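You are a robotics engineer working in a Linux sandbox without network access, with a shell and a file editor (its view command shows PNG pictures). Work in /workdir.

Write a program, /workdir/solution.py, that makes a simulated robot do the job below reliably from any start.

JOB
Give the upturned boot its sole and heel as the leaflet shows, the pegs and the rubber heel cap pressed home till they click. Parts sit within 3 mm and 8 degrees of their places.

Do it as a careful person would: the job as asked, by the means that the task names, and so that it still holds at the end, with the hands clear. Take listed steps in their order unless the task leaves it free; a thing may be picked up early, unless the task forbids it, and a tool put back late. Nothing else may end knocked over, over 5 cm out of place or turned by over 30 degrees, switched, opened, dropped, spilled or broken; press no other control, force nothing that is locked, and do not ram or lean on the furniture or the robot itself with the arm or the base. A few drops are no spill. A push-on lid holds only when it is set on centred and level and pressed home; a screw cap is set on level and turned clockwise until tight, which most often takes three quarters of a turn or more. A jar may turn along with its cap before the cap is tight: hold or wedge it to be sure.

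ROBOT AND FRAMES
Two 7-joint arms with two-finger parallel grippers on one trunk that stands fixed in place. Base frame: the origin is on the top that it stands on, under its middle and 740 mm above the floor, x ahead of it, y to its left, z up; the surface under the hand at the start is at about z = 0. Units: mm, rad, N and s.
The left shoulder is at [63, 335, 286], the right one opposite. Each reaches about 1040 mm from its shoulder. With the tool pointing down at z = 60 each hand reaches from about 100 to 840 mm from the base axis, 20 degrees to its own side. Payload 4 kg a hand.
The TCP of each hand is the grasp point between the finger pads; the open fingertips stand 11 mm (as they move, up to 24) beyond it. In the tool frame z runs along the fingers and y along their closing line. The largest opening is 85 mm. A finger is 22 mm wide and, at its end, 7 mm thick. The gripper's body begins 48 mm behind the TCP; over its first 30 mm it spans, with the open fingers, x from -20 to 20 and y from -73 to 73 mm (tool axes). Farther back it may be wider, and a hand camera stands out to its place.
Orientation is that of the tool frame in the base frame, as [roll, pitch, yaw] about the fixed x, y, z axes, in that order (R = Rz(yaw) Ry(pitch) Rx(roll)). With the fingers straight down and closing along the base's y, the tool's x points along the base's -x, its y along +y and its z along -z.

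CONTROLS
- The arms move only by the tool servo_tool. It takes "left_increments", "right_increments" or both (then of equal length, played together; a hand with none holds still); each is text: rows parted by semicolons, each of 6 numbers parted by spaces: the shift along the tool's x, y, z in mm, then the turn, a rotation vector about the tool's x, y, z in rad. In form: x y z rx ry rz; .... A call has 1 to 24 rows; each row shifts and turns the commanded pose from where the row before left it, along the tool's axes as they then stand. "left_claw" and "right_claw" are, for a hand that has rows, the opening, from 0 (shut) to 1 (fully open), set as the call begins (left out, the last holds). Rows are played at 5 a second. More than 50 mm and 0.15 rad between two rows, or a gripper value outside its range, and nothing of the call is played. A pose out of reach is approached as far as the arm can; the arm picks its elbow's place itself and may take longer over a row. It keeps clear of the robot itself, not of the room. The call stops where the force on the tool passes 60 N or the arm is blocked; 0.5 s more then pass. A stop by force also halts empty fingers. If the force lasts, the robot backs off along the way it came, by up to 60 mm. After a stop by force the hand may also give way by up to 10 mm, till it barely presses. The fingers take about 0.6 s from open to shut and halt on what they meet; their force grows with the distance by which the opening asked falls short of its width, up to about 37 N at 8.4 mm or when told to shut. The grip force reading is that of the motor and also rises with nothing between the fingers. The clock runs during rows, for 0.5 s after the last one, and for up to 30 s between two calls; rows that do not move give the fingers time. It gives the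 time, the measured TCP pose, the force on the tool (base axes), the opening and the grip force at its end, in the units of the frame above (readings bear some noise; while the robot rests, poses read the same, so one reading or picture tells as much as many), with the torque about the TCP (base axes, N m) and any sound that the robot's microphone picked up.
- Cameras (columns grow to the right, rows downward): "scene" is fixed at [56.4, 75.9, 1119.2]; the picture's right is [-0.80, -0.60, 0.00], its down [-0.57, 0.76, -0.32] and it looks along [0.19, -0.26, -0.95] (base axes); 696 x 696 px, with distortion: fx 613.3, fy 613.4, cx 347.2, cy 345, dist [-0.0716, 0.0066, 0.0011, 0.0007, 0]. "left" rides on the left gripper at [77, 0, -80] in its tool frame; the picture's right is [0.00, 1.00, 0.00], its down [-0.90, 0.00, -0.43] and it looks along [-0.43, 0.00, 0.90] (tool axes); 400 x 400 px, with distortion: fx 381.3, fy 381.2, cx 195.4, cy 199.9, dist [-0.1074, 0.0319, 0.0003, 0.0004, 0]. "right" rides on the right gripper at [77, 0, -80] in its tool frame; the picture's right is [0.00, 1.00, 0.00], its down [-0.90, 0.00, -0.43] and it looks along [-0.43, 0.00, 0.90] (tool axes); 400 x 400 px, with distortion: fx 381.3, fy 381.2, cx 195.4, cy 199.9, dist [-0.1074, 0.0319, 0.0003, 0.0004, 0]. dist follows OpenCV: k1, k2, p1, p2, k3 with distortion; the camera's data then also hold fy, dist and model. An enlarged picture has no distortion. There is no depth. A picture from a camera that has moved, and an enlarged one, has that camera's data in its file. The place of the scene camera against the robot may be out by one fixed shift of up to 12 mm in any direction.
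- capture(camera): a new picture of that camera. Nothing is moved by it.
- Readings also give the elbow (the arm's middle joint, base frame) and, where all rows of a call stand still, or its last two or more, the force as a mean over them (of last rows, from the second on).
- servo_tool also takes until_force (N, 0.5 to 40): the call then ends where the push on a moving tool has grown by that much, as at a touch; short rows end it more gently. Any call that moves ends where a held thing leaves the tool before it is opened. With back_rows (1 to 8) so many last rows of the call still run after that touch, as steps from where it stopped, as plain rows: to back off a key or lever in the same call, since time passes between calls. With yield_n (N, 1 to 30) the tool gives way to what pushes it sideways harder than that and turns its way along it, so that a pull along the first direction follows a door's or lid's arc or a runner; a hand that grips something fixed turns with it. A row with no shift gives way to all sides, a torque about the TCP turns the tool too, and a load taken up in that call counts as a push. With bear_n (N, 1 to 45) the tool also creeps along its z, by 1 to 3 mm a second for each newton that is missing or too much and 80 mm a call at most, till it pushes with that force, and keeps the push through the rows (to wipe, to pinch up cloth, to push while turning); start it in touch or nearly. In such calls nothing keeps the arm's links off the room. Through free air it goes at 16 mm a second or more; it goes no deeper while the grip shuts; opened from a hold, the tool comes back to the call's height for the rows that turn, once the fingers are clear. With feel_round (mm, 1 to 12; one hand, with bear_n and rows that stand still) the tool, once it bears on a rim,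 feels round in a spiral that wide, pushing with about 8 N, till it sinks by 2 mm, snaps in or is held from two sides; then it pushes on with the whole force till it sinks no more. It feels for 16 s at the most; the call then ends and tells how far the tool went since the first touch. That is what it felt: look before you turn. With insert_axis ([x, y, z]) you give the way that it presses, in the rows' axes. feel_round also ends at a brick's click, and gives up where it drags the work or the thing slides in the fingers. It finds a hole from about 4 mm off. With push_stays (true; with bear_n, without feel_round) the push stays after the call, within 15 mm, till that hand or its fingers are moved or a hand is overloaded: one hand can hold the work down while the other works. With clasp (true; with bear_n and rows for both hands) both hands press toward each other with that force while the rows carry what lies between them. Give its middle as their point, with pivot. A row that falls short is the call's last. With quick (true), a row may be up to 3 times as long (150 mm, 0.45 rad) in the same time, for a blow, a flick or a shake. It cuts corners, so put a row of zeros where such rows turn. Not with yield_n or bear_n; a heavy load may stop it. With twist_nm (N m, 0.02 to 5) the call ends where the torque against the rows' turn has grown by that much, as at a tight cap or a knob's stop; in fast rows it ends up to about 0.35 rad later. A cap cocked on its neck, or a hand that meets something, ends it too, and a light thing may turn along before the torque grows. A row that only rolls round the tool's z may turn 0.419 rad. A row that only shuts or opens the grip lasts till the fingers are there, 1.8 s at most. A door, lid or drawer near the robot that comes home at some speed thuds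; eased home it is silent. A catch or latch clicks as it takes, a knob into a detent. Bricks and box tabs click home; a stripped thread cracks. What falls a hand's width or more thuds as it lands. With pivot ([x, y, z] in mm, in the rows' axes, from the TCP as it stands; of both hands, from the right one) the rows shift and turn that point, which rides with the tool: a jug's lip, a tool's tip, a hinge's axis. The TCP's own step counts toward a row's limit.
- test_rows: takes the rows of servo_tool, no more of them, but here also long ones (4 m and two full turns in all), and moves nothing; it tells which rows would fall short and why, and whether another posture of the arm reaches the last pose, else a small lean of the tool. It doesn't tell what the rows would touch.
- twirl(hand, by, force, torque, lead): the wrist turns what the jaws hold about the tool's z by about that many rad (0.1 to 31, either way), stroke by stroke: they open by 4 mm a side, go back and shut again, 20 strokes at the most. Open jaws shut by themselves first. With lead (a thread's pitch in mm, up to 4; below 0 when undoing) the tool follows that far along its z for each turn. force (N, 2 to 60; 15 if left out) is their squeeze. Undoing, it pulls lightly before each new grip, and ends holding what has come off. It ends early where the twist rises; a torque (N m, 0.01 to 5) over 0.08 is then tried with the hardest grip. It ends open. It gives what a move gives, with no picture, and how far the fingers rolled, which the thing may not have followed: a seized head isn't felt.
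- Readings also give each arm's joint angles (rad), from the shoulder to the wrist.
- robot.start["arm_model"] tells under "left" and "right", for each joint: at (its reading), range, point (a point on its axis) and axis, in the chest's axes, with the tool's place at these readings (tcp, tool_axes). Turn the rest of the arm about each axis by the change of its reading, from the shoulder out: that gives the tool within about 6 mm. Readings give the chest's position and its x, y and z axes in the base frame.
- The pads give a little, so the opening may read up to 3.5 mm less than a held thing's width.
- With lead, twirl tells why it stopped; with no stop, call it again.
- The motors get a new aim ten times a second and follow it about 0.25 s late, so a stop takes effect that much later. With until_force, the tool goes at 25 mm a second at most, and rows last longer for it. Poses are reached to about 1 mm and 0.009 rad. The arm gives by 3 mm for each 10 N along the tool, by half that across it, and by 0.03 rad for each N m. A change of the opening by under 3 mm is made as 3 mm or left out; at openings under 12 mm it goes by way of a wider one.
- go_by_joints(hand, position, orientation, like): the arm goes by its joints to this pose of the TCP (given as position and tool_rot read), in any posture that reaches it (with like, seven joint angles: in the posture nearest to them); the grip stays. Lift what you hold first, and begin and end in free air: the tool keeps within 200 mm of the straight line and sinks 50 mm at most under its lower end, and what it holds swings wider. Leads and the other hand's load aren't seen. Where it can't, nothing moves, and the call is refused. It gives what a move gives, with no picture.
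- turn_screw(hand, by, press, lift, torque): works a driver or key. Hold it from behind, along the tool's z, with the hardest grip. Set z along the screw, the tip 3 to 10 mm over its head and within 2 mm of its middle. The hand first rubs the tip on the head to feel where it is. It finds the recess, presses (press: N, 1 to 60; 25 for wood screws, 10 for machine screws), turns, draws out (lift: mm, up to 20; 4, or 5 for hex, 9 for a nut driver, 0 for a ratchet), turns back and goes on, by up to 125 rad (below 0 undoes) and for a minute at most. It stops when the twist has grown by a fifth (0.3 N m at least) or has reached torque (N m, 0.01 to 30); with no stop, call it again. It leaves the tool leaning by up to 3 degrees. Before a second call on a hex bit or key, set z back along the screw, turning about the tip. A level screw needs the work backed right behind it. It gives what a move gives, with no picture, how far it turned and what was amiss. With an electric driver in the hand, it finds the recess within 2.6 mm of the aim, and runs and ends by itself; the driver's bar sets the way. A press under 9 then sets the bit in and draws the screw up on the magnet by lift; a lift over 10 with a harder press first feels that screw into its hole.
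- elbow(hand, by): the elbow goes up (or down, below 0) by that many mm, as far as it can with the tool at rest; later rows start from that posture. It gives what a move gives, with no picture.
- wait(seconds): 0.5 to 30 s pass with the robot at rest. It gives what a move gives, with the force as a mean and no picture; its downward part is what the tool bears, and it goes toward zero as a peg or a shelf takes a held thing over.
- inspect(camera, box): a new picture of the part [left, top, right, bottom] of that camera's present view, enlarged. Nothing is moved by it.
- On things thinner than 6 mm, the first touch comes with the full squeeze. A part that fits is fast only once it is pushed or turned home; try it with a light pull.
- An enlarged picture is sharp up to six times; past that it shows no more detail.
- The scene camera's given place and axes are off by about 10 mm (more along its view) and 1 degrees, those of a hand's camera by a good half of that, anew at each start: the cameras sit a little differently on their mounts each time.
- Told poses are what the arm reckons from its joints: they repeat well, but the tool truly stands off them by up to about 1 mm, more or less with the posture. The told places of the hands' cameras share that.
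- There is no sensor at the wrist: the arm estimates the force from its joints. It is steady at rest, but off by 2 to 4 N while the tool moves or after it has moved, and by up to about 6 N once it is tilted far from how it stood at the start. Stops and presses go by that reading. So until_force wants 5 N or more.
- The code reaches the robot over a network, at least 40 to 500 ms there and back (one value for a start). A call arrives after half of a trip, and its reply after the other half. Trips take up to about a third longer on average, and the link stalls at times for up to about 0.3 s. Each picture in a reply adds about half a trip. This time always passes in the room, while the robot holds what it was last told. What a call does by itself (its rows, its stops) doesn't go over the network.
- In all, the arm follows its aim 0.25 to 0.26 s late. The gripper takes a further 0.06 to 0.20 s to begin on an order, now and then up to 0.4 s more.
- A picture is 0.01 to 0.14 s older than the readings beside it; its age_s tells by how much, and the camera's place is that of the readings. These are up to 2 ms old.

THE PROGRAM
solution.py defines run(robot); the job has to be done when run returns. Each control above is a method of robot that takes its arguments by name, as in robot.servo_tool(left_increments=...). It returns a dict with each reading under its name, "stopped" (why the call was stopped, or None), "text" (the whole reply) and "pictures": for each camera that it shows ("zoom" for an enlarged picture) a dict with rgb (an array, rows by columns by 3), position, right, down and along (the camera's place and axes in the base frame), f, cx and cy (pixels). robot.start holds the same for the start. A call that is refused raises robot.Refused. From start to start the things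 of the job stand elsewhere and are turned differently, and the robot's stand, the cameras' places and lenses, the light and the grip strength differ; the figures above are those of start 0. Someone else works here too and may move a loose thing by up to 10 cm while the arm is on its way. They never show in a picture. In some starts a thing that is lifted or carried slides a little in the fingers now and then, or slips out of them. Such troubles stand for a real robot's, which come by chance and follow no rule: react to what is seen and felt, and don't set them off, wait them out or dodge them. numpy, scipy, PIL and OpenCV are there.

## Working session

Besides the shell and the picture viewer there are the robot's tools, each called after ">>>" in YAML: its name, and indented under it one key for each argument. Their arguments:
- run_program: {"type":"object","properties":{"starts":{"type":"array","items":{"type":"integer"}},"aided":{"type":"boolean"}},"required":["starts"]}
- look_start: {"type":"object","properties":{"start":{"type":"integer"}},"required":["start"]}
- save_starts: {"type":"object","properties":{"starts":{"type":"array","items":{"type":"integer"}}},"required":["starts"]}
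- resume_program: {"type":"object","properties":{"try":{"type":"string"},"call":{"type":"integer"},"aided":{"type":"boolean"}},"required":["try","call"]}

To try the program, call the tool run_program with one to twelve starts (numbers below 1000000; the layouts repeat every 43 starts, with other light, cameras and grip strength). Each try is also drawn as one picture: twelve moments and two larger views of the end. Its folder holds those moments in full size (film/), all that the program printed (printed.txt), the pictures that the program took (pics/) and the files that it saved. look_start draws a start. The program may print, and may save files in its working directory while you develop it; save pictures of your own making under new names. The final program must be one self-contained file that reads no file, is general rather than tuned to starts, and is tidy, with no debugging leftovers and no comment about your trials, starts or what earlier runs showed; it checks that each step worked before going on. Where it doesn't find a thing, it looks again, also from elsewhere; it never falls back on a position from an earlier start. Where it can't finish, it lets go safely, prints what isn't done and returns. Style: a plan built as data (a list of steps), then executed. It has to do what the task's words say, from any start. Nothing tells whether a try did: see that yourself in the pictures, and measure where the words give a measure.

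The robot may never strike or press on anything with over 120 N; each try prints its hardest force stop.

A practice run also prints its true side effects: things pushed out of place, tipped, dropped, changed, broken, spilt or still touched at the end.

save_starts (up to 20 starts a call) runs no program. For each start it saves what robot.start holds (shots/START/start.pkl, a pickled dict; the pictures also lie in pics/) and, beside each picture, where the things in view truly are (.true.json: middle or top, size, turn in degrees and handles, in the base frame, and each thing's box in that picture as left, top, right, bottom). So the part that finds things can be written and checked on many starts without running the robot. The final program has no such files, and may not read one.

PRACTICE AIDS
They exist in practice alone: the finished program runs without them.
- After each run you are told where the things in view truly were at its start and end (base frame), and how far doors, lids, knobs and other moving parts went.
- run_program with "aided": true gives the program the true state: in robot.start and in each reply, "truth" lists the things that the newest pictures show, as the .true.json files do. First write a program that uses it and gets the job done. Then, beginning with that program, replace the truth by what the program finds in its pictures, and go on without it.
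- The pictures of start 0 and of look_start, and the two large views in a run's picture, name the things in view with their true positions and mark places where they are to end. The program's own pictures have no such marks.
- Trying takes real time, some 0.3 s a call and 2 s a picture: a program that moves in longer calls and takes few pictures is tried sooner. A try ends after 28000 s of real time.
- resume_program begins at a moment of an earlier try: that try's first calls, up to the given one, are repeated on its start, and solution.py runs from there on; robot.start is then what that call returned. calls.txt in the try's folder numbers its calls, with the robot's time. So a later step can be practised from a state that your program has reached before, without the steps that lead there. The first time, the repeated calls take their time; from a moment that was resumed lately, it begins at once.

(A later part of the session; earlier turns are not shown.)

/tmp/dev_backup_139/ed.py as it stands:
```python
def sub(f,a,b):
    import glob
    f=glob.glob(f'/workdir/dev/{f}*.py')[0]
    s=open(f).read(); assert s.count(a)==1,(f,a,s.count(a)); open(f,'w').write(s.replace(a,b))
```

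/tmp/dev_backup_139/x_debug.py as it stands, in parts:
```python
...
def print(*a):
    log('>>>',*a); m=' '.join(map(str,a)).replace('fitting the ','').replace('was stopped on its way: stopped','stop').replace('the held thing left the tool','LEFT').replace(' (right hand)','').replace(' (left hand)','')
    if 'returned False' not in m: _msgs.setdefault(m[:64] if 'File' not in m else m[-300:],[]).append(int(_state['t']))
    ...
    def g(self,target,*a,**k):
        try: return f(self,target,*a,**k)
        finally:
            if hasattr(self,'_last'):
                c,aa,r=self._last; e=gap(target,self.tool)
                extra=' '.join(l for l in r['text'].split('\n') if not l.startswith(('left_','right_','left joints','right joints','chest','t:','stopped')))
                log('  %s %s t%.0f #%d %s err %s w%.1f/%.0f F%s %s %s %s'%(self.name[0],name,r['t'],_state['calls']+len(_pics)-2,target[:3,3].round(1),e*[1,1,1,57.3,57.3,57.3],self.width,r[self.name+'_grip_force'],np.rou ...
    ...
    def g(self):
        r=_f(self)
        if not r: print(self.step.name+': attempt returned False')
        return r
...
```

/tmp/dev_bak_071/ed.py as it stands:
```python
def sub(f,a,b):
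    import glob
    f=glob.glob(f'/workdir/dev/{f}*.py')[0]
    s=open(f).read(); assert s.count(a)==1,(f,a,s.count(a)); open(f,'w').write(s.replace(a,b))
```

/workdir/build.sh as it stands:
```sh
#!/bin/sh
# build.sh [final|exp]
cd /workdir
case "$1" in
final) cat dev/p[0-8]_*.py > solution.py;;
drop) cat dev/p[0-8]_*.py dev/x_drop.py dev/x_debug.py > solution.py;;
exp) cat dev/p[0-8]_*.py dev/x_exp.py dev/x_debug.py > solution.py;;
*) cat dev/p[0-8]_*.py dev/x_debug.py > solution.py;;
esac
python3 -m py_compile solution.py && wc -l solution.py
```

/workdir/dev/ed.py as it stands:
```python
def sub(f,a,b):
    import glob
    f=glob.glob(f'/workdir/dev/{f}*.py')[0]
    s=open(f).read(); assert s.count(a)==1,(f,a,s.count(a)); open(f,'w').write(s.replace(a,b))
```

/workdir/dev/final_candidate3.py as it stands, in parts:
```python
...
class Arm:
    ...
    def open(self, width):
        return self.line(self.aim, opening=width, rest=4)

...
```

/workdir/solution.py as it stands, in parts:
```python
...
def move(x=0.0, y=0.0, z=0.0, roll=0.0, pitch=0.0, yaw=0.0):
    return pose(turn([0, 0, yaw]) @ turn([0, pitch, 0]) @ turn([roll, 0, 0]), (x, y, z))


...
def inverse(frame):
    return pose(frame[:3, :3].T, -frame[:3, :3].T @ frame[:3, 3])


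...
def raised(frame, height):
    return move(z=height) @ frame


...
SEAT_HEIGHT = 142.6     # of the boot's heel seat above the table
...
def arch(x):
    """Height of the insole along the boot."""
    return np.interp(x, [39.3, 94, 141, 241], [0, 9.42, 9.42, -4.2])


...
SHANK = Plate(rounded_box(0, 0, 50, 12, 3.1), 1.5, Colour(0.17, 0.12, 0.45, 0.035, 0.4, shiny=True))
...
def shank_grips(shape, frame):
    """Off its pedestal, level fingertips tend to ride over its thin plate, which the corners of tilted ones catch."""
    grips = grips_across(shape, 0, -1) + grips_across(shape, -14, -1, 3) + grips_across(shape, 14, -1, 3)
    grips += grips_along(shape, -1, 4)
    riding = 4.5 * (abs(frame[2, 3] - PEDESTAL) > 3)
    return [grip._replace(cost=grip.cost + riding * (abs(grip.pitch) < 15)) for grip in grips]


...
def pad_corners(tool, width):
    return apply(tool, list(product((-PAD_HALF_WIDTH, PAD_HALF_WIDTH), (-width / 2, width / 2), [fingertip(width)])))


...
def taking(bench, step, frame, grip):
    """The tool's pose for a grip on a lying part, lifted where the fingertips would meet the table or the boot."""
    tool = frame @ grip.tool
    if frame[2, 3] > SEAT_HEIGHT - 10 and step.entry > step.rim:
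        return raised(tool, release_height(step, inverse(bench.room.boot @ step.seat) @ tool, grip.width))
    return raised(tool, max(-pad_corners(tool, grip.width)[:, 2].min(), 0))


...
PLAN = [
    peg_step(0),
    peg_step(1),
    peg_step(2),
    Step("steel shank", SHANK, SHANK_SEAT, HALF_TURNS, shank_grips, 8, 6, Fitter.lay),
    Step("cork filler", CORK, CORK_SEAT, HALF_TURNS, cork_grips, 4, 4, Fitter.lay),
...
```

>>> run_program:
  starts: [322,323,324,325,326,327,328,329,330,331]

```text
start 322: the program ran to its end; ended at 645 s after 339 calls; force stops 0; side effects: none; picture: runs/147_start322/film.png
truly, at the start (base frame, mm): leather midsole middle [301.0, 523.0, 18.0], turned 102.0 degrees; rubber outsole middle [230.0, 310.0, 6.0], turned 169.0 degrees; brown heel lift middle [460.0, -173.0, 19.0], turned -94.0 degrees; cream heel lift middle [471.0, -4.0, 19.0], turned -94.0 degrees; red heel lift middle [465.0, -89.0, 19.0], turned -94.0 degrees; steel shank middle [372.0, 2.0, 19.0], turned -94.0 degrees; cork filler middle [366.0, -83.0, 19.0], turned -94.0 degrees; beech peg middle [123.0, 4.0, 21.0], turned -54.0 degrees; beech peg middle [146.0, -28.0, 21.0], turned -54.0 degrees; beech peg middle [170.0, -60.0, 21.0], turned -54.0 degrees; rubber heel cap middle [360.0, -168.0, 21.0], turned -94.0 degrees; heel board middle [411.0, -86.0, 9.0], turned -94.0 degrees; leaflet middle [632.0, 176.0, 133.0], turned -91.0 degrees
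truly, at the end (base frame, mm): leather midsole middle [318.0, 147.0, 150.0], turned -90.0 degrees; rubber outsole middle [318.0, 147.0, 154.0], turned -90.0 degrees; brown heel lift middle [317.0, 215.0, 154.0], turned -90.0 degrees; cream heel lift middle [317.0, 215.0, 159.0], turned -89.0 degrees; red heel lift middle [317.0, 214.0, 163.0], turned -89.0 degrees; beech peg middle [329.0, 204.0, 152.0], turned -75.0 degrees; rubber heel cap middle [317.0, 213.0, 170.0], turned -90.0 degrees; peg block middle [146.0, -28.0, 8.0], turned -54.0 degrees; heel board middle [411.0, -86.0, 9.0], turned -94.0 degrees; leaflet middle [632.0, 176.0, 133.0], turned -91.0 degrees; sole board middle [330.0, 432.0, 14.0], turned -103.0 degrees
cork filler: the right arm was stopped on its way: stopped (right hand): the held thing left the tool; the commanded pose is now the measured one
rubber outsole: it yields, and has to be taken by its middle
The sole and the heel are fitted.

start 323: the program ran to its end; ended at 677 s after 351 calls; force stops 0; side effects: none; picture: runs/147_start323/film.png
truly, at the start (base frame, mm): leather midsole middle [439.0, 434.0, 17.0], turned 63.0 degrees; rubber outsole middle [257.0, 321.0, 16.0], turned -126.0 degrees; brown heel lift middle [406.0, -258.0, 19.0], turned -93.0 degrees; cream heel lift middle [414.0, -89.0, 19.0], turned -93.0 degrees; red heel lift middle [410.0, -174.0, 19.0], turned -93.0 degrees; steel shank middle [315.0, -86.0, 19.0], turned -93.0 degrees; cork filler middle [311.0, -170.0, 19.0], turned -93.0 degrees; rubber heel cap middle [306.0, -255.0, 21.0], turned -93.0 degrees; leaflet middle [594.0, 26.0, 133.0], turned -89.0 degrees; heel board middle [356.0, -172.0, 9.0], turned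 -93.0 degrees; sole board middle [346.0, 346.0, 14.0], turned -84.0 degrees
truly, at the end (base frame, mm): leather midsole middle [268.0, 47.0, 150.0], turned -90.0 degrees; rubber outsole middle [268.0, 47.0, 154.0], turned -90.0 degrees; brown heel lift middle [267.0, 115.0, 154.0], turned -90.0 degrees; cream heel lift middle [267.0, 115.0, 159.0], turned -90.0 degrees; red heel lift middle [267.0, 114.0, 163.0], turned -90.0 degrees; beech peg middle [279.0, 104.0, 152.0], turned -135.0 degrees; rubber heel cap middle [267.0, 113.0, 170.0], turned -90.0 degrees; peg block middle [153.0, -113.0, 8.0], turned -81.0 degrees; heel board middle [356.0, -173.0, 9.0], turned -93.0 degrees; leaflet middle [594.0, 26.0, 133.0], turned -89.0 degrees; sole board middle [353.0, 342.0, 14.0], turned -85.0 degrees
rubber outsole: it yields, and has to be taken by its middle
rubber outsole: the fingers met something on their way down
The sole and the heel are fitted.

start 324: the program ran to its end; ended at 1209 s after 475 calls; force stops 0; side effects: none; picture: runs/147_start324/film.png
truly, at the start (base frame, mm): leather midsole middle [224.0, 345.0, 9.0], turned 77.0 degrees; rubber outsole middle [207.0, 32.0, 10.0], turned 18.0 degrees; brown heel lift middle [479.0, -278.0, 19.0], turned -88.0 degrees; cream heel lift middle [472.0, -108.0, 19.0], turned -88.0 degrees; red heel lift middle [475.0, -194.0, 19.0], turned -88.0 degrees; steel shank middle [372.0, -113.0, 19.0], turned -88.0 degrees; cork filler middle [376.0, -198.0, 19.0], turned -88.0 degrees; beech peg middle [205.0, -156.0, 21.0], turned -68.0 degrees; beech peg middle [220.0, -193.0, 21.0], turned -68.0 degrees; beech peg middle [235.0, -230.0, 21.0], turned -68.0 degrees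; rubber heel cap middle [379.0, -283.0, 21.0], turned -88.0 degrees; leaflet middle [648.0, 111.0, 133.0], turned -91.0 degrees; heel board middle [421.0, -197.0, 9.0], turned -88.0 degrees; peg block middle [220.0, -193.0, 8.0], turned -68.0 degrees
truly, at the end (base frame, mm): leather midsole middle [318.0, 47.0, 150.0], turned -90.0 degrees; rubber outsole middle [318.0, 47.0, 154.0], turned -90.0 degrees; brown heel lift middle [317.0, 115.0, 154.0], turned -90.0 degrees; cream heel lift middle [317.0, 115.0, 159.0], turned -90.0 degrees; red heel lift middle [317.0, 114.0, 163.0], turned -90.0 degrees; beech peg middle [329.0, 104.0, 152.0], turned -75.0 degrees; rubber heel cap middle [317.0, 113.0, 170.0], turned -90.0 degrees; peg block middle [219.0, -193.0, 8.0], turned -68.0 degrees; heel board middle [421.0, -197.0, 9.0], turned -88.0 degrees; leaflet middle [648.0, 111.0, 133.0], turned -91.0 degrees; sole board middle [361.0, 327.0, 14.0], turned -104.0 degrees
leather midsole: the right hand was stopped on its way: stopped in row 2 (right hand): the held thing left the tool; the commanded pose is now the measured one
rubber outsole: it yields, and has to be taken by its middle
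rubber outsole: it was not found
The sole and the heel are fitted.

start 325: the program ran to its end; ended at 647 s after 327 calls; force stops 0; side effects: none; picture: runs/147_start325/film.png
truly, at the start (base frame, mm): leather midsole middle [311.0, 127.0, 7.0], turned 120.0 degrees; rubber outsole middle [100.0, 106.0, 12.0], turned -174.0 degrees; brown heel lift middle [374.0, -240.0, 19.0], turned -79.0 degrees; cream heel lift middle [343.0, -74.0, 19.0], turned -79.0 degrees; red heel lift middle [359.0, -157.0, 19.0], turned -79.0 degrees; steel shank middle [245.0, -93.0, 19.0], turned -79.0 degrees; cork filler middle [261.0, -177.0, 19.0], turned -79.0 degrees; beech peg middle [134.0, -122.0, 21.0], turned -96.0 degrees; beech peg middle [125.0, -201.0, 21.0], turned -96.0 degrees; rubber heel cap middle [276.0, -260.0, 21.0], turned -79.0 degrees; leaflet middle [548.0, 19.0, 133.0], turned -89.0 degrees
truly, at the end (base frame, mm): leather midsole middle [217.0, 47.0, 150.0], turned -90.0 degrees; rubber outsole middle [218.0, 46.0, 154.0], turned -90.0 degrees; brown heel lift middle [217.0, 115.0, 154.0], turned -90.0 degrees; cream heel lift middle [216.0, 114.0, 159.0], turned -90.0 degrees; red heel lift middle [217.0, 114.0, 163.0], turned -90.0 degrees; beech peg middle [205.0, 104.0, 152.0], turned -75.0 degrees; beech peg middle [229.0, 104.0, 152.0], turned -75.0 degrees; beech peg middle [217.0, 126.0, 152.0], turned -90.0 degrees; rubber heel cap middle [217.0, 113.0, 170.0], turned -90.0 degrees; peg block middle [132.0, -160.0, 8.0], turned -95.0 degrees; heel board middle [305.0, -168.0, 9.0], turned -79.0 degrees; leaflet middle [548.0, 19.0, 133.0], turned -89.0 degrees; sole board middle [288.0, 341.0, 14.0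], turned -97.0 degrees
The sole and the heel are fitted.

start 326: the program ran to its end; ended at 817 s after 412 calls; force stops 0; side effects: none; picture: runs/147_start326/film.png
truly, at the start (base frame, mm): leather midsole middle [492.0, 392.0, 12.0], turned 146.0 degrees; rubber outsole middle [226.0, 302.0, 6.0], turned -94.0 degrees; brown heel lift middle [477.0, -296.0, 19.0], turned -93.0 degrees; cream heel lift middle [485.0, -127.0, 19.0], turned -93.0 degrees; red heel lift middle [481.0, -212.0, 19.0], turned -93.0 degrees; steel shank middle [386.0, -123.0, 19.0], turned -93.0 degrees; cork filler middle [382.0, -208.0, 19.0], turned -93.0 degrees; beech peg middle [191.0, -32.0, 21.0], turned -70.0 degrees; beech peg middle [205.0, -69.0, 21.0], turned -70.0 degrees; beech peg middle [219.0, -107.0, 21.0], turned -70.0 degrees; rubber heel cap middle [377.0, -293.0, 21.0], turned -93.0 degrees; leaflet middle [641.0, 67.0, 133.0], turned -90.0 degrees; sole board middle [412.0, 305.0, 14.0], turned -95.0 degrees; heel board middle [427.0, -210.0, 9.0], turned -93.0 degrees; peg block middle [205.0, -69.0, 8.0], turned -70.0 degrees
truly, at the end (base frame, mm): leather midsole middle [318.0, 46.0, 150.0], turned -90.0 degrees; rubber outsole middle [318.0, 46.0, 154.0], turned -90.0 degrees; brown heel lift middle [317.0, 115.0, 154.0], turned -89.0 degrees; cream heel lift middle [317.0, 114.0, 159.0], turned -90.0 degrees; red heel lift middle [317.0, 114.0, 163.0], turned -90.0 degrees; beech peg middle [305.0, 104.0, 152.0], turned -75.0 degrees; beech peg middle [329.0, 104.0, 152.0], turned -105.0 degrees; beech peg middle [317.0, 126.0, 152.0], turned -75.0 degrees; rubber heel cap middle [317.0, 113.0, 170.0], turned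 -90.0 degrees; peg block middle [205.0, -70.0, 8.0], turned -70.0 degrees; heel board middle [427.0, -210.0, 9.0], turned -93.0 degrees; leaflet middle [641.0, 67.0, 133.0], turned -90.0 degrees; sole board middle [412.0, 305.0, 14.0], turned -95.0 degrees
cork filler: the right arm was stopped on its way: stopped (right hand): the held thing left the tool; the commanded pose is now the measured one
rubber outsole: it yields, and has to be taken by its middle
rubber outsole: the right arm was stopped on its way: stopped (right hand): the held thing left the tool; the commanded pose is now the measured one
red heel lift: the right arm was stopped on its way: stopped (right hand): the held thing left the tool; the commanded pose is now the measured one
The sole and the heel are fitted.

start 327: the program ran to its end; ended at 662 s after 345 calls; force stops 0; side effects: none; picture: runs/147_start327/film.png
truly, at the start (base frame, mm): leather midsole middle [270.0, 380.0, 18.0], turned -140.0 degrees; rubber outsole middle [128.0, 27.0, 6.0], turned 72.0 degrees; brown heel lift middle [432.0, -346.0, 19.0], turned -91.0 degrees; cream heel lift middle [435.0, -176.0, 19.0], turned -91.0 degrees; red heel lift middle [434.0, -261.0, 19.0], turned -91.0 degrees; steel shank middle [336.0, -175.0, 19.0], turned -91.0 degrees; cork filler middle [334.0, -260.0, 19.0], turned -91.0 degrees; rubber heel cap middle [332.0, -345.0, 21.0], turned -91.0 degrees; leaflet middle [593.0, 53.0, 133.0], turned -91.0 degrees; heel board middle [379.0, -261.0, 9.0], turned -91.0 degrees
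truly, at the end (base frame, mm): leather midsole middle [268.0, 47.0, 150.0], turned -90.0 degrees; rubber outsole middle [268.0, 47.0, 154.0], turned -90.0 degrees; brown heel lift middle [267.0, 114.0, 154.0], turned -90.0 degrees; cream heel lift middle [266.0, 114.0, 159.0], turned -90.0 degrees; red heel lift middle [267.0, 113.0, 163.0], turned -90.0 degrees; beech peg middle [279.0, 104.0, 152.0], turned -60.0 degrees; rubber heel cap middle [267.0, 113.0, 170.0], turned -90.0 degrees; peg block middle [202.0, -191.0, 8.0], turned -87.0 degrees; leaflet middle [593.0, 53.0, 133.0], turned -91.0 degrees; heel board middle [379.0, -261.0, 9.0], turned -91.0 degrees; sole board middle [339.0, 359.0, 14.0], turned -83.0 degrees
rubber outsole: it yields, and has to be taken by its middle
The sole and the heel are fitted.

start 328: the program ran to its end; ended at 648 s after 335 calls; force stops 0; side effects: none; picture: runs/147_start328/film.png
truly, at the start (base frame, mm): leather midsole middle [339.0, 218.0, 21.0], turned 82.0 degrees; rubber outsole middle [160.0, 10.0, 10.0], turned -61.0 degrees; brown heel lift middle [389.0, -352.0, 19.0], turned -92.0 degrees; cream heel lift middle [395.0, -182.0, 19.0], turned -92.0 degrees; red heel lift middle [392.0, -268.0, 19.0], turned -92.0 degrees; steel shank middle [296.0, -180.0, 19.0], turned -92.0 degrees; cork filler middle [293.0, -265.0, 19.0], turned -92.0 degrees; rubber heel cap middle [289.0, -349.0, 21.0], turned -92.0 degrees; leaflet middle [587.0, 72.0, 133.0], turned -89.0 degrees
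truly, at the end (base frame, mm): leather midsole middle [268.0, -3.0, 150.0], turned -90.0 degrees; rubber outsole middle [268.0, -3.0, 154.0], turned -91.0 degrees; brown heel lift middle [267.0, 65.0, 154.0], turned -90.0 degrees; cream heel lift middle [266.0, 64.0, 159.0], turned -90.0 degrees; red heel lift middle [267.0, 64.0, 163.0], turned -90.0 degrees; beech peg middle [255.0, 54.0, 152.0], turned -89.0 degrees; beech peg middle [279.0, 54.0, 152.0], turned -106.0 degrees; beech peg middle [267.0, 76.0, 152.0], turned 104.0 degrees; rubber heel cap middle [267.0, 63.0, 170.0], turned -90.0 degrees; peg block middle [104.0, -192.0, 8.0], turned -88.0 degrees; heel board middle [338.0, -267.0, 9.0], turned -92.0 degrees; leaflet middle [587.0, 72.0, 133.0], turned -89.0 degrees; sole board middle [283.0, 296.0, 14.0], turned -112.0 degrees
rubber outsole: it yields, and has to be taken by its middle
The sole and the heel are fitted.

start 329: the program ran to its end; ended at 660 s after 324 calls; force stops 0; side effects: none; picture: runs/147_start329/film.png
truly, at the start (base frame, mm): leather midsole middle [462.0, 302.0, 14.0], turned -116.0 degrees; rubber outsole middle [282.0, 387.0, 15.0], turned -132.0 degrees; brown heel lift middle [459.0, -352.0, 19.0], turned -86.0 degrees; cream heel lift middle [446.0, -183.0, 19.0], turned -86.0 degrees; red heel lift middle [453.0, -268.0, 19.0], turned -86.0 degrees; steel shank middle [347.0, -192.0, 19.0], turned -86.0 degrees; cork filler middle [353.0, -276.0, 19.0], turned -86.0 degrees; beech peg middle [238.0, -123.0, 21.0], turned -127.0 degrees; beech peg middle [214.0, -154.0, 21.0], turned -127.0 degrees; beech peg middle [189.0, -186.0, 21.0], turned -127.0 degrees; rubber heel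 cap middle [359.0, -361.0, 21.0], turned -86.0 degrees; leaflet middle [642.0, 120.0, 133.0], turned -91.0 degrees; heel board middle [398.0, -273.0, 9.0], turned -86.0 degrees
truly, at the end (base frame, mm): leather midsole middle [317.0, 47.0, 150.0], turned -90.0 degrees; rubber outsole middle [317.0, 47.0, 154.0], turned -90.0 degrees; brown heel lift middle [317.0, 115.0, 154.0], turned -90.0 degrees; cream heel lift middle [317.0, 115.0, 159.0], turned -90.0 degrees; red heel lift middle [316.0, 114.0, 163.0], turned -90.0 degrees; beech peg middle [305.0, 104.0, 152.0], turned -75.0 degrees; beech peg middle [329.0, 104.0, 152.0], turned -105.0 degrees; rubber heel cap middle [317.0, 113.0, 170.0], turned -90.0 degrees; peg block middle [213.0, -154.0, 8.0], turned -128.0 degrees; leaflet middle [642.0, 120.0, 133.0], turned -91.0 degrees; heel board middle [398.0, -273.0, 9.0], turned -86.0 degrees; sole board middle [359.0, 311.0, 14.0], turned -118.0 degrees
rubber outsole: it yields, and has to be taken by its middle
The sole and the heel are fitted.

start 330: the program ran to its end; ended at 654 s after 351 calls; force stops 0; side effects: none; picture: runs/147_start330/film.png
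truly, at the start (base frame, mm): leather midsole middle [431.0, 35.0, 11.0], turned -136.0 degrees; rubber outsole middle [225.0, 233.0, 11.0], turned 135.0 degrees; brown heel lift middle [455.0, -331.0, 19.0], turned -91.0 degrees; cream heel lift middle [459.0, -162.0, 19.0], turned -91.0 degrees; red heel lift middle [457.0, -247.0, 19.0], turned -91.0 degrees; steel shank middle [359.0, -160.0, 19.0], turned -91.0 degrees; cork filler middle [357.0, -245.0, 19.0], turned -91.0 degrees; beech peg middle [145.0, -105.0, 21.0], turned -124.0 degrees; beech peg middle [123.0, -138.0, 21.0], turned -124.0 degrees; beech peg middle [100.0, -171.0, 21.0], turned -124.0 degrees; rubber heel cap middle [355.0, -330.0, 21.0], turned -91.0 degrees; leaflet middle [641.0, 78.0, 133.0], turned -88.0 degrees; heel board middle [402.0, -246.0, 9.0], turned -91.0 degrees; spindle middle [396.0, -806.0, 24.0], turned -90.0 degrees
truly, at the end (base frame, mm): leather midsole middle [318.0, 47.0, 150.0], turned -90.0 degrees; rubber outsole middle [318.0, 47.0, 154.0], turned -90.0 degrees; brown heel lift middle [317.0, 115.0, 154.0], turned -90.0 degrees; cream heel lift middle [317.0, 114.0, 159.0], turned -90.0 degrees; red heel lift middle [317.0, 114.0, 163.0], turned -90.0 degrees; rubber heel cap middle [317.0, 113.0, 170.0], turned -90.0 degrees; peg block middle [123.0, -137.0, 8.0], turned -124.0 degrees; leaflet middle [641.0, 78.0, 133.0], turned -88.0 degrees; heel board middle [402.0, -246.0, 9.0], turned -91.0 degrees; sole board middle [357.0, 314.0, 14.0], turned -91.0 degrees
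rubber outsole: it yields, and has to be taken by its middle
The sole and the heel are fitted.

start 331: the program ran to its end; ended at 1076 s after 393 calls; force stops 0; side effects: none; picture: runs/147_start331/film.png
truly, at the start (base frame, mm): leather midsole middle [226.0, 191.0, 5.0], turned 93.0 degrees; rubber outsole middle [423.0, 249.0, 11.0], turned -173.0 degrees; brown heel lift middle [446.0, -218.0, 19.0], turned -96.0 degrees; cream heel lift middle [464.0, -49.0, 19.0], turned -96.0 degrees; red heel lift middle [455.0, -134.0, 19.0], turned -96.0 degrees; steel shank middle [365.0, -39.0, 19.0], turned -96.0 degrees; cork filler middle [356.0, -124.0, 19.0], turned -96.0 degrees; beech peg middle [219.0, -81.0, 21.0], turned -76.0 degrees; beech peg middle [229.0, -120.0, 21.0], turned -76.0 degrees; beech peg middle [238.0, -159.0, 21.0], turned -76.0 degrees; rubber heel cap middle [346.0, -208.0, 21.0], turned -96.0 degrees; heel board middle [401.0, -129.0, 9.0], turned -96.0 degrees; leaflet middle [641.0, 265.0, 133.0], turned -92.0 degrees; peg block middle [229.0, -120.0, 8.0], turned -76.0 degrees
truly, at the end (base frame, mm): leather midsole middle [226.0, 191.0, 5.0], turned 93.0 degrees; rubber outsole middle [423.0, 249.0, 11.0], turned -173.0 degrees; brown heel lift middle [446.0, -218.0, 19.0], turned -96.0 degrees; cream heel lift middle [464.0, -49.0, 19.0], turned -96.0 degrees; red heel lift middle [455.0, -134.0, 19.0], turned -96.0 degrees; steel shank middle [322.0, 106.0, 151.0], turned -45.0 degrees; cork filler middle [356.0, -124.0, 19.0], turned -96.0 degrees; beech peg middle [305.0, 204.0, 152.0], turned -75.0 degrees; beech peg middle [329.0, 204.0, 152.0], turned -75.0 degrees; beech peg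 middle [317.0, 226.0, 152.0], turned -30.0 degrees; rubber heel cap middle [346.0, -208.0, 21.0], turned -96.0 degrees; heel board middle [401.0, -129.0, 9.0], turned -96.0 degrees; peg block middle [229.0, -120.0, 8.0], turned -76.0 degrees; leaflet middle [641.0, 265.0, 133.0], turned -92.0 degrees; sole board middle [377.0, 417.0, 14.0], turned -90.0 degrees; spindle middle [396.0, -706.0, 24.0], turned -90.0 degrees
steel shank: the right arm was stopped on its way: stopped (right hand): the held thing left the tool; the commanded pose is now the measured one
steel shank: the fingers did not close on it
steel shank: the fingers did not close on it
steel shank: the fingers did not close on it
steel shank: the fingers did not close on it
steel shank: the fingers did not close on it
steel shank: the fingers did not close on it
steel shank: the fingers did not close on it
steel shank: the fingers did not close on it
steel shank: the fingers did not close on it
steel shank: the fingers did not close on it
steel shank: the fingers did not close on it
steel shank: the fingers did not close on it
steel shank: the fingers did not close on it
steel shank: the fingers did not close on it
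steel shank: the fingers did not close on it
Not done: steel shank, cork filler, leather midsole, rubber outsole, brown heel lift, cream heel lift, red heel lift, rubber heel cap, alignment of the soles.
```

```bash
cd /workdir; python3 /tmp/hid.py 147 "{322:(318,147),323:(268,47),324:(318,47),325:(217,47),326:(318,46),327:(268,47),328:(268,-3),329:(317,47),330:(318,47)}" | tail -12; ls runs/147_start331/pics | grep png | tail -34 | tr '\n' ' '; sed -n 108,150p runs/147_start331/calls.txt | tr '\n' ';'; sed -n '/^def shank_grips/,/^def cork_grips/p' dev/p7_steps.py; grep -n "SHANK\b" dev/p2_shapes.py dev/p7_steps.py | head
```

```text
293_zoom.png 298_zoom.png 306_left.png 307_zoom.png 309_zoom.png 313_zoom.png 321_left.png 322_zoom.png 324_zoom.png 328_zoom.png 337_left.png 338_zoom.png 340_zoom.png 343_zoom.png 352_left.png 353_zoom.png 355_zoom.png 363_zoom.png 373_left.png 374_zoom.png 377_zoom.png 384_zoom.png 393_left.png 394_zoom.png 396_zoom.png 400_zoom.png 409_left.png 410_zoom.png 412_zoom.png 421_zoom.png 432_left.png 433_zoom.png 435_zoom.png 439_zoom.png 108 248.4 s servo_tool;109 248.6 s inspect;110 251.1 s go_by_joints;111 255.9 s go_by_joints;112 257.0 s go_by_joints;113 257.2 s inspect;114 258.9 s servo_tool;115 261.0 s servo_tool;116 262.1 s servo_tool;117 264.2 s servo_tool;118 265.9 s servo_tool;119 267.2 s servo_tool;120 274.2 s go_by_joints;121 275.7 s go_by_joints;122 277.8 s servo_tool;123 278.0 s capture;124 278.6 s inspect;125 281.2 s servo_tool;126 287.4 s go_by_joints;127 287.6 s inspect;128 289.4 s servo_tool;129 291.6 s servo_tool;130 293.7 s servo_tool;131 295.6 s servo_tool;132 295.9 s inspect;133 298.1 s go_by_joints;134 304.7 s go_by_joints;135 306.4 s wait;136 309.5 s go_by_joints;137 313.7 s go_by_joints;138 313.9 s capture;139 314.6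 s inspect;140 317.0 s go_by_joints;141 317.2 s inspect;142 321.9 s go_by_joints;143 324.2 s go_by_joints;144 325.5 s go_by_joints;145 327.2 s servo_tool;146 335.1 s go_by_joints;147 335.3 s inspect;148 337.4 s servo_tool;149 341.2 s servo_tool;150 342.9 s servo_tool;def shank_grips(shape, frame):
    """Off its pedestal, level fingertips tend to ride over its thin plate, which the corners of tilted ones catch."""
    grips = grips_across(shape, 0, -1) + grips_across(shape, -14, -1, 3) + grips_across(shape, 14, -1, 3)
    grips += grips_along(shape, -1, 4)
    riding = 4.5 * (abs(frame[2, 3] - PEDESTAL) > 3)
    return [grip._replace(cost=grip.cost + riding * (abs(grip.pitch) < 15)) for grip in grips]


def cork_grips(shape, _):
dev/p2_shapes.py:132:SHANK = Plate(rounded_box(0, 0, 50, 12, 3.1), 1.5, Colour(0.17, 0.12, 0.45, 0.035, 0.4, shiny=True))
dev/p7_steps.py:311:        if found.pictures and (self.tumbled or self.used and self.step.shape in (SHANK, CAP)):
dev/p7_steps.py:420:        deep = int(grip.slant > 0 or self.tumbled and step.shape in (PEG, SHANK) and not standing)
dev/p7_steps.py:631:        spread = doubt(1, 1, 0.7 if shape is SHANK else 4, 0.03, 0.03, 0.04)
dev/p7_steps.py:639:                and length(miss[3:]) < leniency * (2.4 if shape is SHANK else 4) * DEGREE)
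dev/p7_steps.py:744:    Step("steel shank", SHANK, SHANK_SEAT, HALF_TURNS, shank_grips, 8, 6, Fitter.lay),
```

View /workdir/pics/hidden.png

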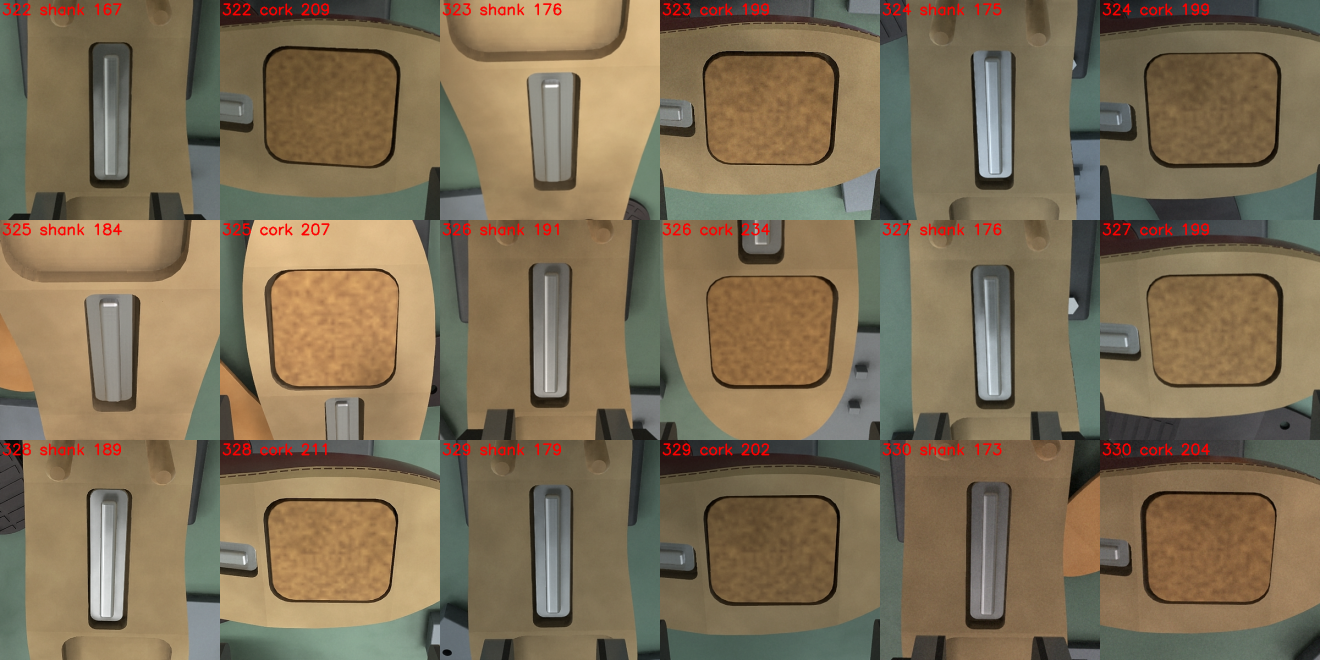

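View /workdir/runs/147_start331/film.png

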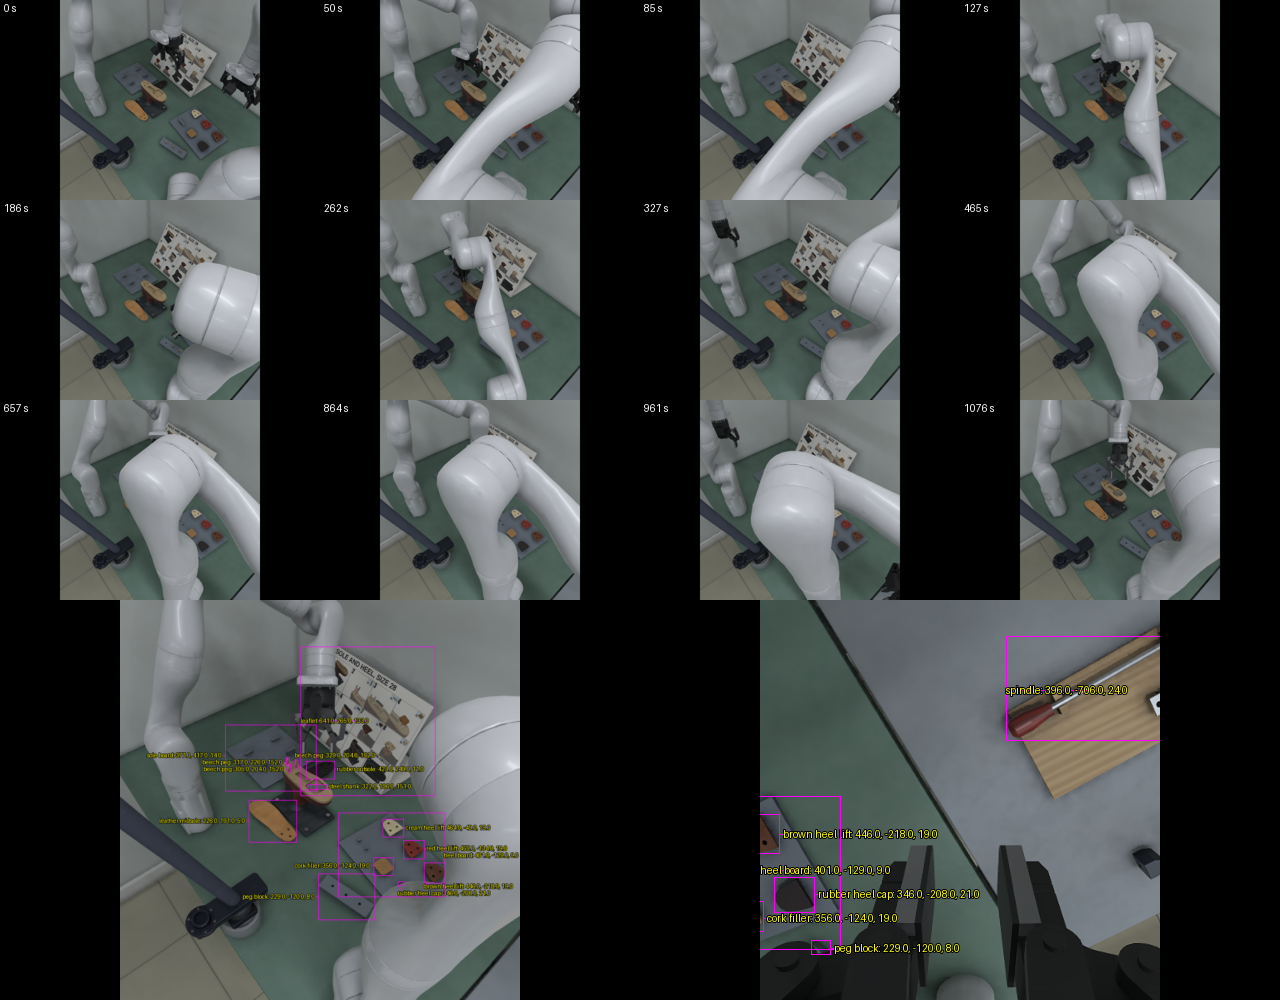

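```bash
cd /workdir; cp solution.py dev/final_candidate3.py; python3 - <<'EOF'
from PIL import Image
import glob
fs=sorted(glob.glob('runs/147_start331/pics/*_zoom.png'))
fs=[f for f in fs if int(f.split('/')[-1][:3])>=178]
sel=fs[:8]+fs[-4:]
print([f.split('/')[-1] for f in sel])
im=Image.new('RGB',(4*320,3*320))
for i,f in enumerate(sel): im.paste(Image.open(f).convert('RGB').resize((320,320)),(i%4*320,i//4*320))
im.save('pics/s331.png')
EOF
sed -n '/^def arch/,/^$/p;/^SHANK_SEAT/p;/^CORK_SEAT/p;/^CORK =/p;/^SEAT_HEIGHT/p;/POCKET/p' dev/p[0-8]_*.py; sed -n '/^PLAN/,$p' dev/p7_steps.py | head -12; sed -n '/^Step =/,+3p' dev/p7_steps.py; sed -n '/    def is_there/,/^$/p;/    def check/,/^$/p;/    def settle/,/^$/p' dev/p7_steps.py
```

```text
['179_zoom.png', '191_zoom.png', '194_zoom.png', '201_zoom.png', '214_zoom.png', '216_zoom.png', '219_zoom.png', '229_zoom.png', '421_zoom.png', '433_zoom.png', '435_zoom.png', '439_zoom.png']
SEAT_HEIGHT = 142.6     # of the boot's heel seat above the table
def arch(x):
    """Height of the insole along the boot."""
    return np.interp(x, [39.3, 94, 141, 241], [0, 9.42, 9.42, -4.2])

CORK = Plate(rounded_box(0, 0, 42, 40, 8.3), 4.0, Colour(0.48, -0.33, 0.03, 0.08))
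SHANK_SEAT = move(66.5, 0, arch(66.5), pitch=-RAMP) @ move(z=-6)
CORK_SEAT = move(118.2, 2.9, arch(118) - 4)
PLAN = [
    peg_step(0),
    peg_step(1),
    peg_step(2),
    Step("steel shank", SHANK, SHANK_SEAT, HALF_TURNS, shank_grips, 8, 6, Fitter.lay),
    Step("cork filler", CORK, CORK_SEAT, HALF_TURNS, cork_grips, 4, 4, Fitter.lay),
    layer_step("leather midsole", MIDSOLE, 0),
    layer_step("rubber outsole", OUTSOLE, 4),
    layer_step("brown heel lift", BROWN_LIFT, 8.5),
    layer_step("cream heel lift", CREAM_LIFT, 12.9),
    layer_step("red heel lift", RED_LIFT, 17.3),
    layer_step("rubber heel cap", CAP, 21.7)._replace(lower=Fitter.cap, push=36),
Step = namedtuple("Step", "name shape seat twins grips entry rim lower push work", defaults=(0, Fitter.fit_part))
SHANK_SEAT = move(66.5, 0, arch(66.5), pitch=-RAMP) @ move(z=-6)
CORK_SEAT = move(118.2, 2.9, arch(118) - 4)
HALF_TURNS = [move(), move(yaw=np.pi)]
    def is_there(self):
        """Whether the part that has just been found is on its seat already, as a slanting look from close by tells."""
        middle = apply(self.bench.room.boot @ self.step.seat, self.step.shape.middle)
        if length((self.places[0] - middle) * [1, 1, 0.4]) > 7:
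            return False
        self.arm = self.bench.active
        in_view = self.arm.view(middle, 130 + self.step.shape.size / 3, (-10, 0, 10, 55))
        return in_view and (self.check() or self.settle())

    def settle(self):
        """Shoves a part that has caught on the rim of its pocket downhill: by its raised end or, where the pegs leave
        no room for that, by its back. Tells whether it then sits in the pocket."""
        if not self.step.rim:
            return False
        arm, way, tool = self.arm, self.downhill, self.point_at(self.step.rim + 0.3)
        by_end = self.step.shape is CORK or way @ self.bench.room.boot[:3, 0] < -0.7
        lead = self.step.shape.size / 2 + 5 + np.abs(way @ tool[:3, :2]) @ (PAD_HALF_WIDTH, 7)
        start = move(*-lead * by_end * way) @ tool
        arm.glide(raised(start, 8), 8)
        arm.line(start, 1.5, until_force=15)
        arm.line(move(*9 * way) @ start, 1, until_force=12)
        arm.glide(raised(arm.aim, 10), 5)
        arm.glide(raised(tool, HOVER), 8, opening=FULL_OPENING)
        return self.check(1.35)

    def check(self, leniency=1.0):
        """Tells by a picture whether the part sits where it belongs. A sole may still be turned in its play."""
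        shape, seat = self.step.shape, self.bench.boots[self.arm.name] @ self.step.seat
        spread = doubt(1, 1, 0.7 if shape is SHANK else 4, 0.03, 0.03, 0.04)
        pictures, starts = [self.arm.look(corners(shape, seat, 8))], (0, 4, -4) if self.step.rim else (0,)
        fits = {x: fit(shape, pictures, seat @ move(x, 0, abs(x) / 2), spread, 3) for x in starts}
        found = fits[max(starts, key=lambda x: fits[x].support - 0.05 * bool(x))]
        miss = gap(seat @ move(*shape.middle), found.pose @ move(*shape.middle))
        self.downhill = seat[:3, :3] @ unit(np.cross(miss[3:], UP) + 1e-9)
        deepest = -1.8 if self.step.rim else -4         # what leans on the rim of a pocket looks smaller, as if deeper
        return (found.support > 0.7 and length(miss[:2]) < (4.5 if shape.arched else 2.3) and deepest < miss[2] < 2.2
                and length(miss[3:]) < leniency * (2.4 if shape is SHANK else 4) * DEGREE)
```

View /workdir/pics/s331.png

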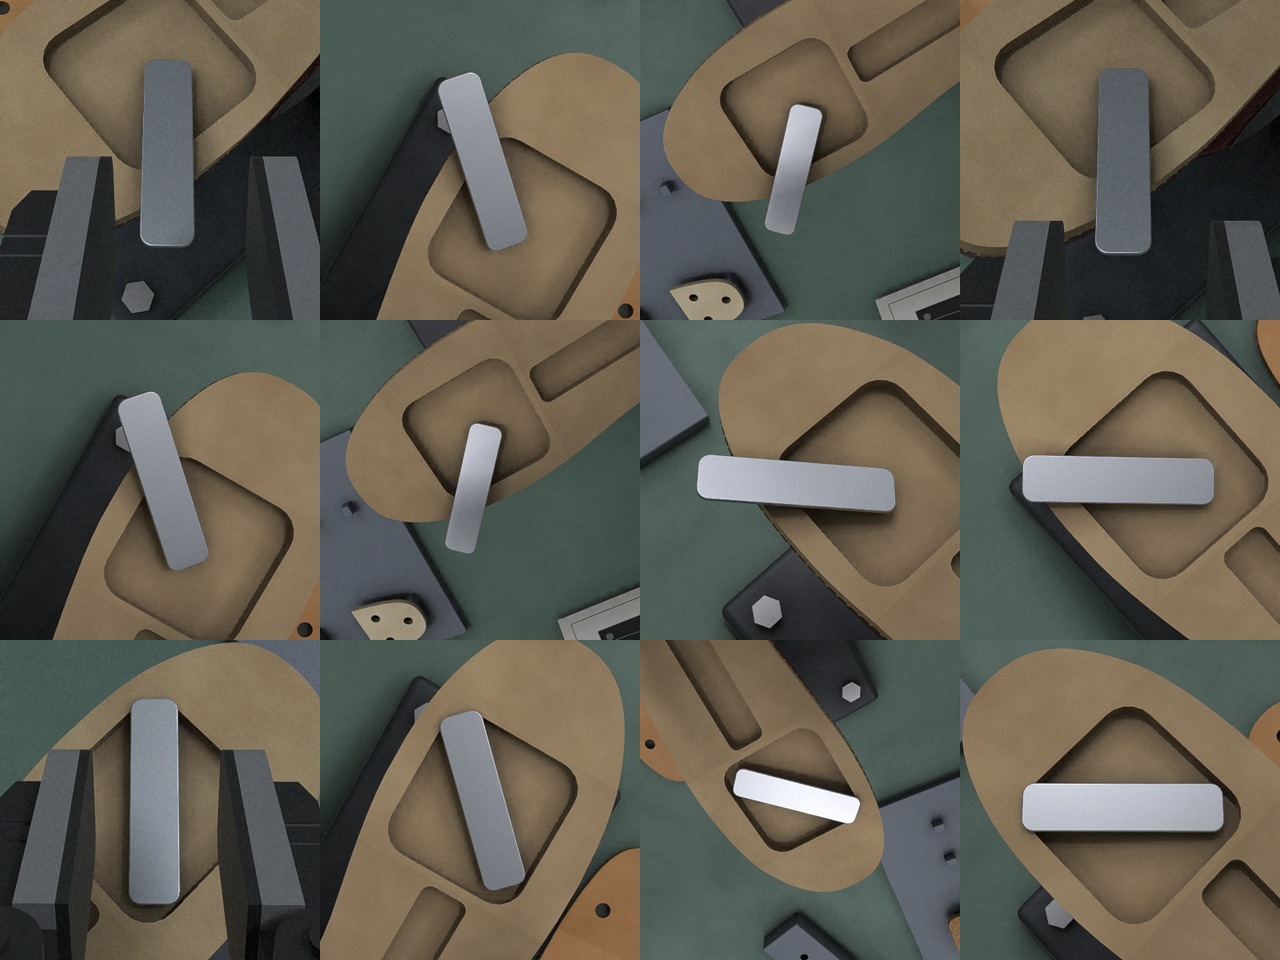

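```bash
cd /workdir/dev; cat > /tmp/e4.py <<'EOF'
from ed import *
sub('p7','''    tool = frame @ grip.tool
    if frame[2, 3] > SEAT_HEIGHT - 10 and step.entry > step.rim:
''','''    tool, on_boot = frame @ grip.tool, frame[2, 3] > SEAT_HEIGHT - 10
    if on_boot and step.shape is SHANK:
        x, _, z = pad_corners(inverse(bench.room.boot) @ tool, grip.width).T
        return raised(tool, max(np.max(arch(x) + 0.6 - z), 0))
    if on_boot and step.entry > step.rim:
''')
EOF
PYTHONPATH=.:$PYTHONPATH python3 /tmp/e4.py; cd ..; awk 'length>120 {print FILENAME": "FNR}' dev/p[0-8]_*.py; ./build.sh final; cp solution.py dev/final_candidate4.py; python3 - <<'EOF'
import sys,types; sys.path.insert(0,'dev')
import numpy as np, final_candidate3 as old, final_candidate4 as new
for name,loc in (('groove',lambda m:m.SHANK_SEAT),('forepart',lambda m:m.move(120,4,8.5,yaw=0.8)),('rim',lambda m:m.move(135,18,11,yaw=0.8))):
    out=[]
    for m in (old,new):
        boot=m.move(317,226,m.SEAT_HEIGHT,yaw=-np.pi/2); b=types.SimpleNamespace(room=types.SimpleNamespace(boot=boot)); f=boot@loc(m); st=m.PLAN[3]
        out.append([round(float(m.pad_corners(m.taking(b,st,f,g),g.width)[:,2].min()-f[2,3]),1) for g in m.shank_grips(m.SHANK,f)[:9:2]])
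    print(name,out)
EOF
```

```text
2122 solution.py
groove [[4.7, 7.7, 7.0, 6.6, 6.6], [4.9, 7.8, 7.1, 6.7, 6.7]]
forepart [[7.9, 7.4, 6.9, 6.6, 6.6], [1.5, 1.5, 1.5, 1.5, 1.5]]
rim [[8.0, 7.5, 7.0, 6.7, 6.7], [-1.0, -1.0, -1.0, -1.0, -1.0]]
```

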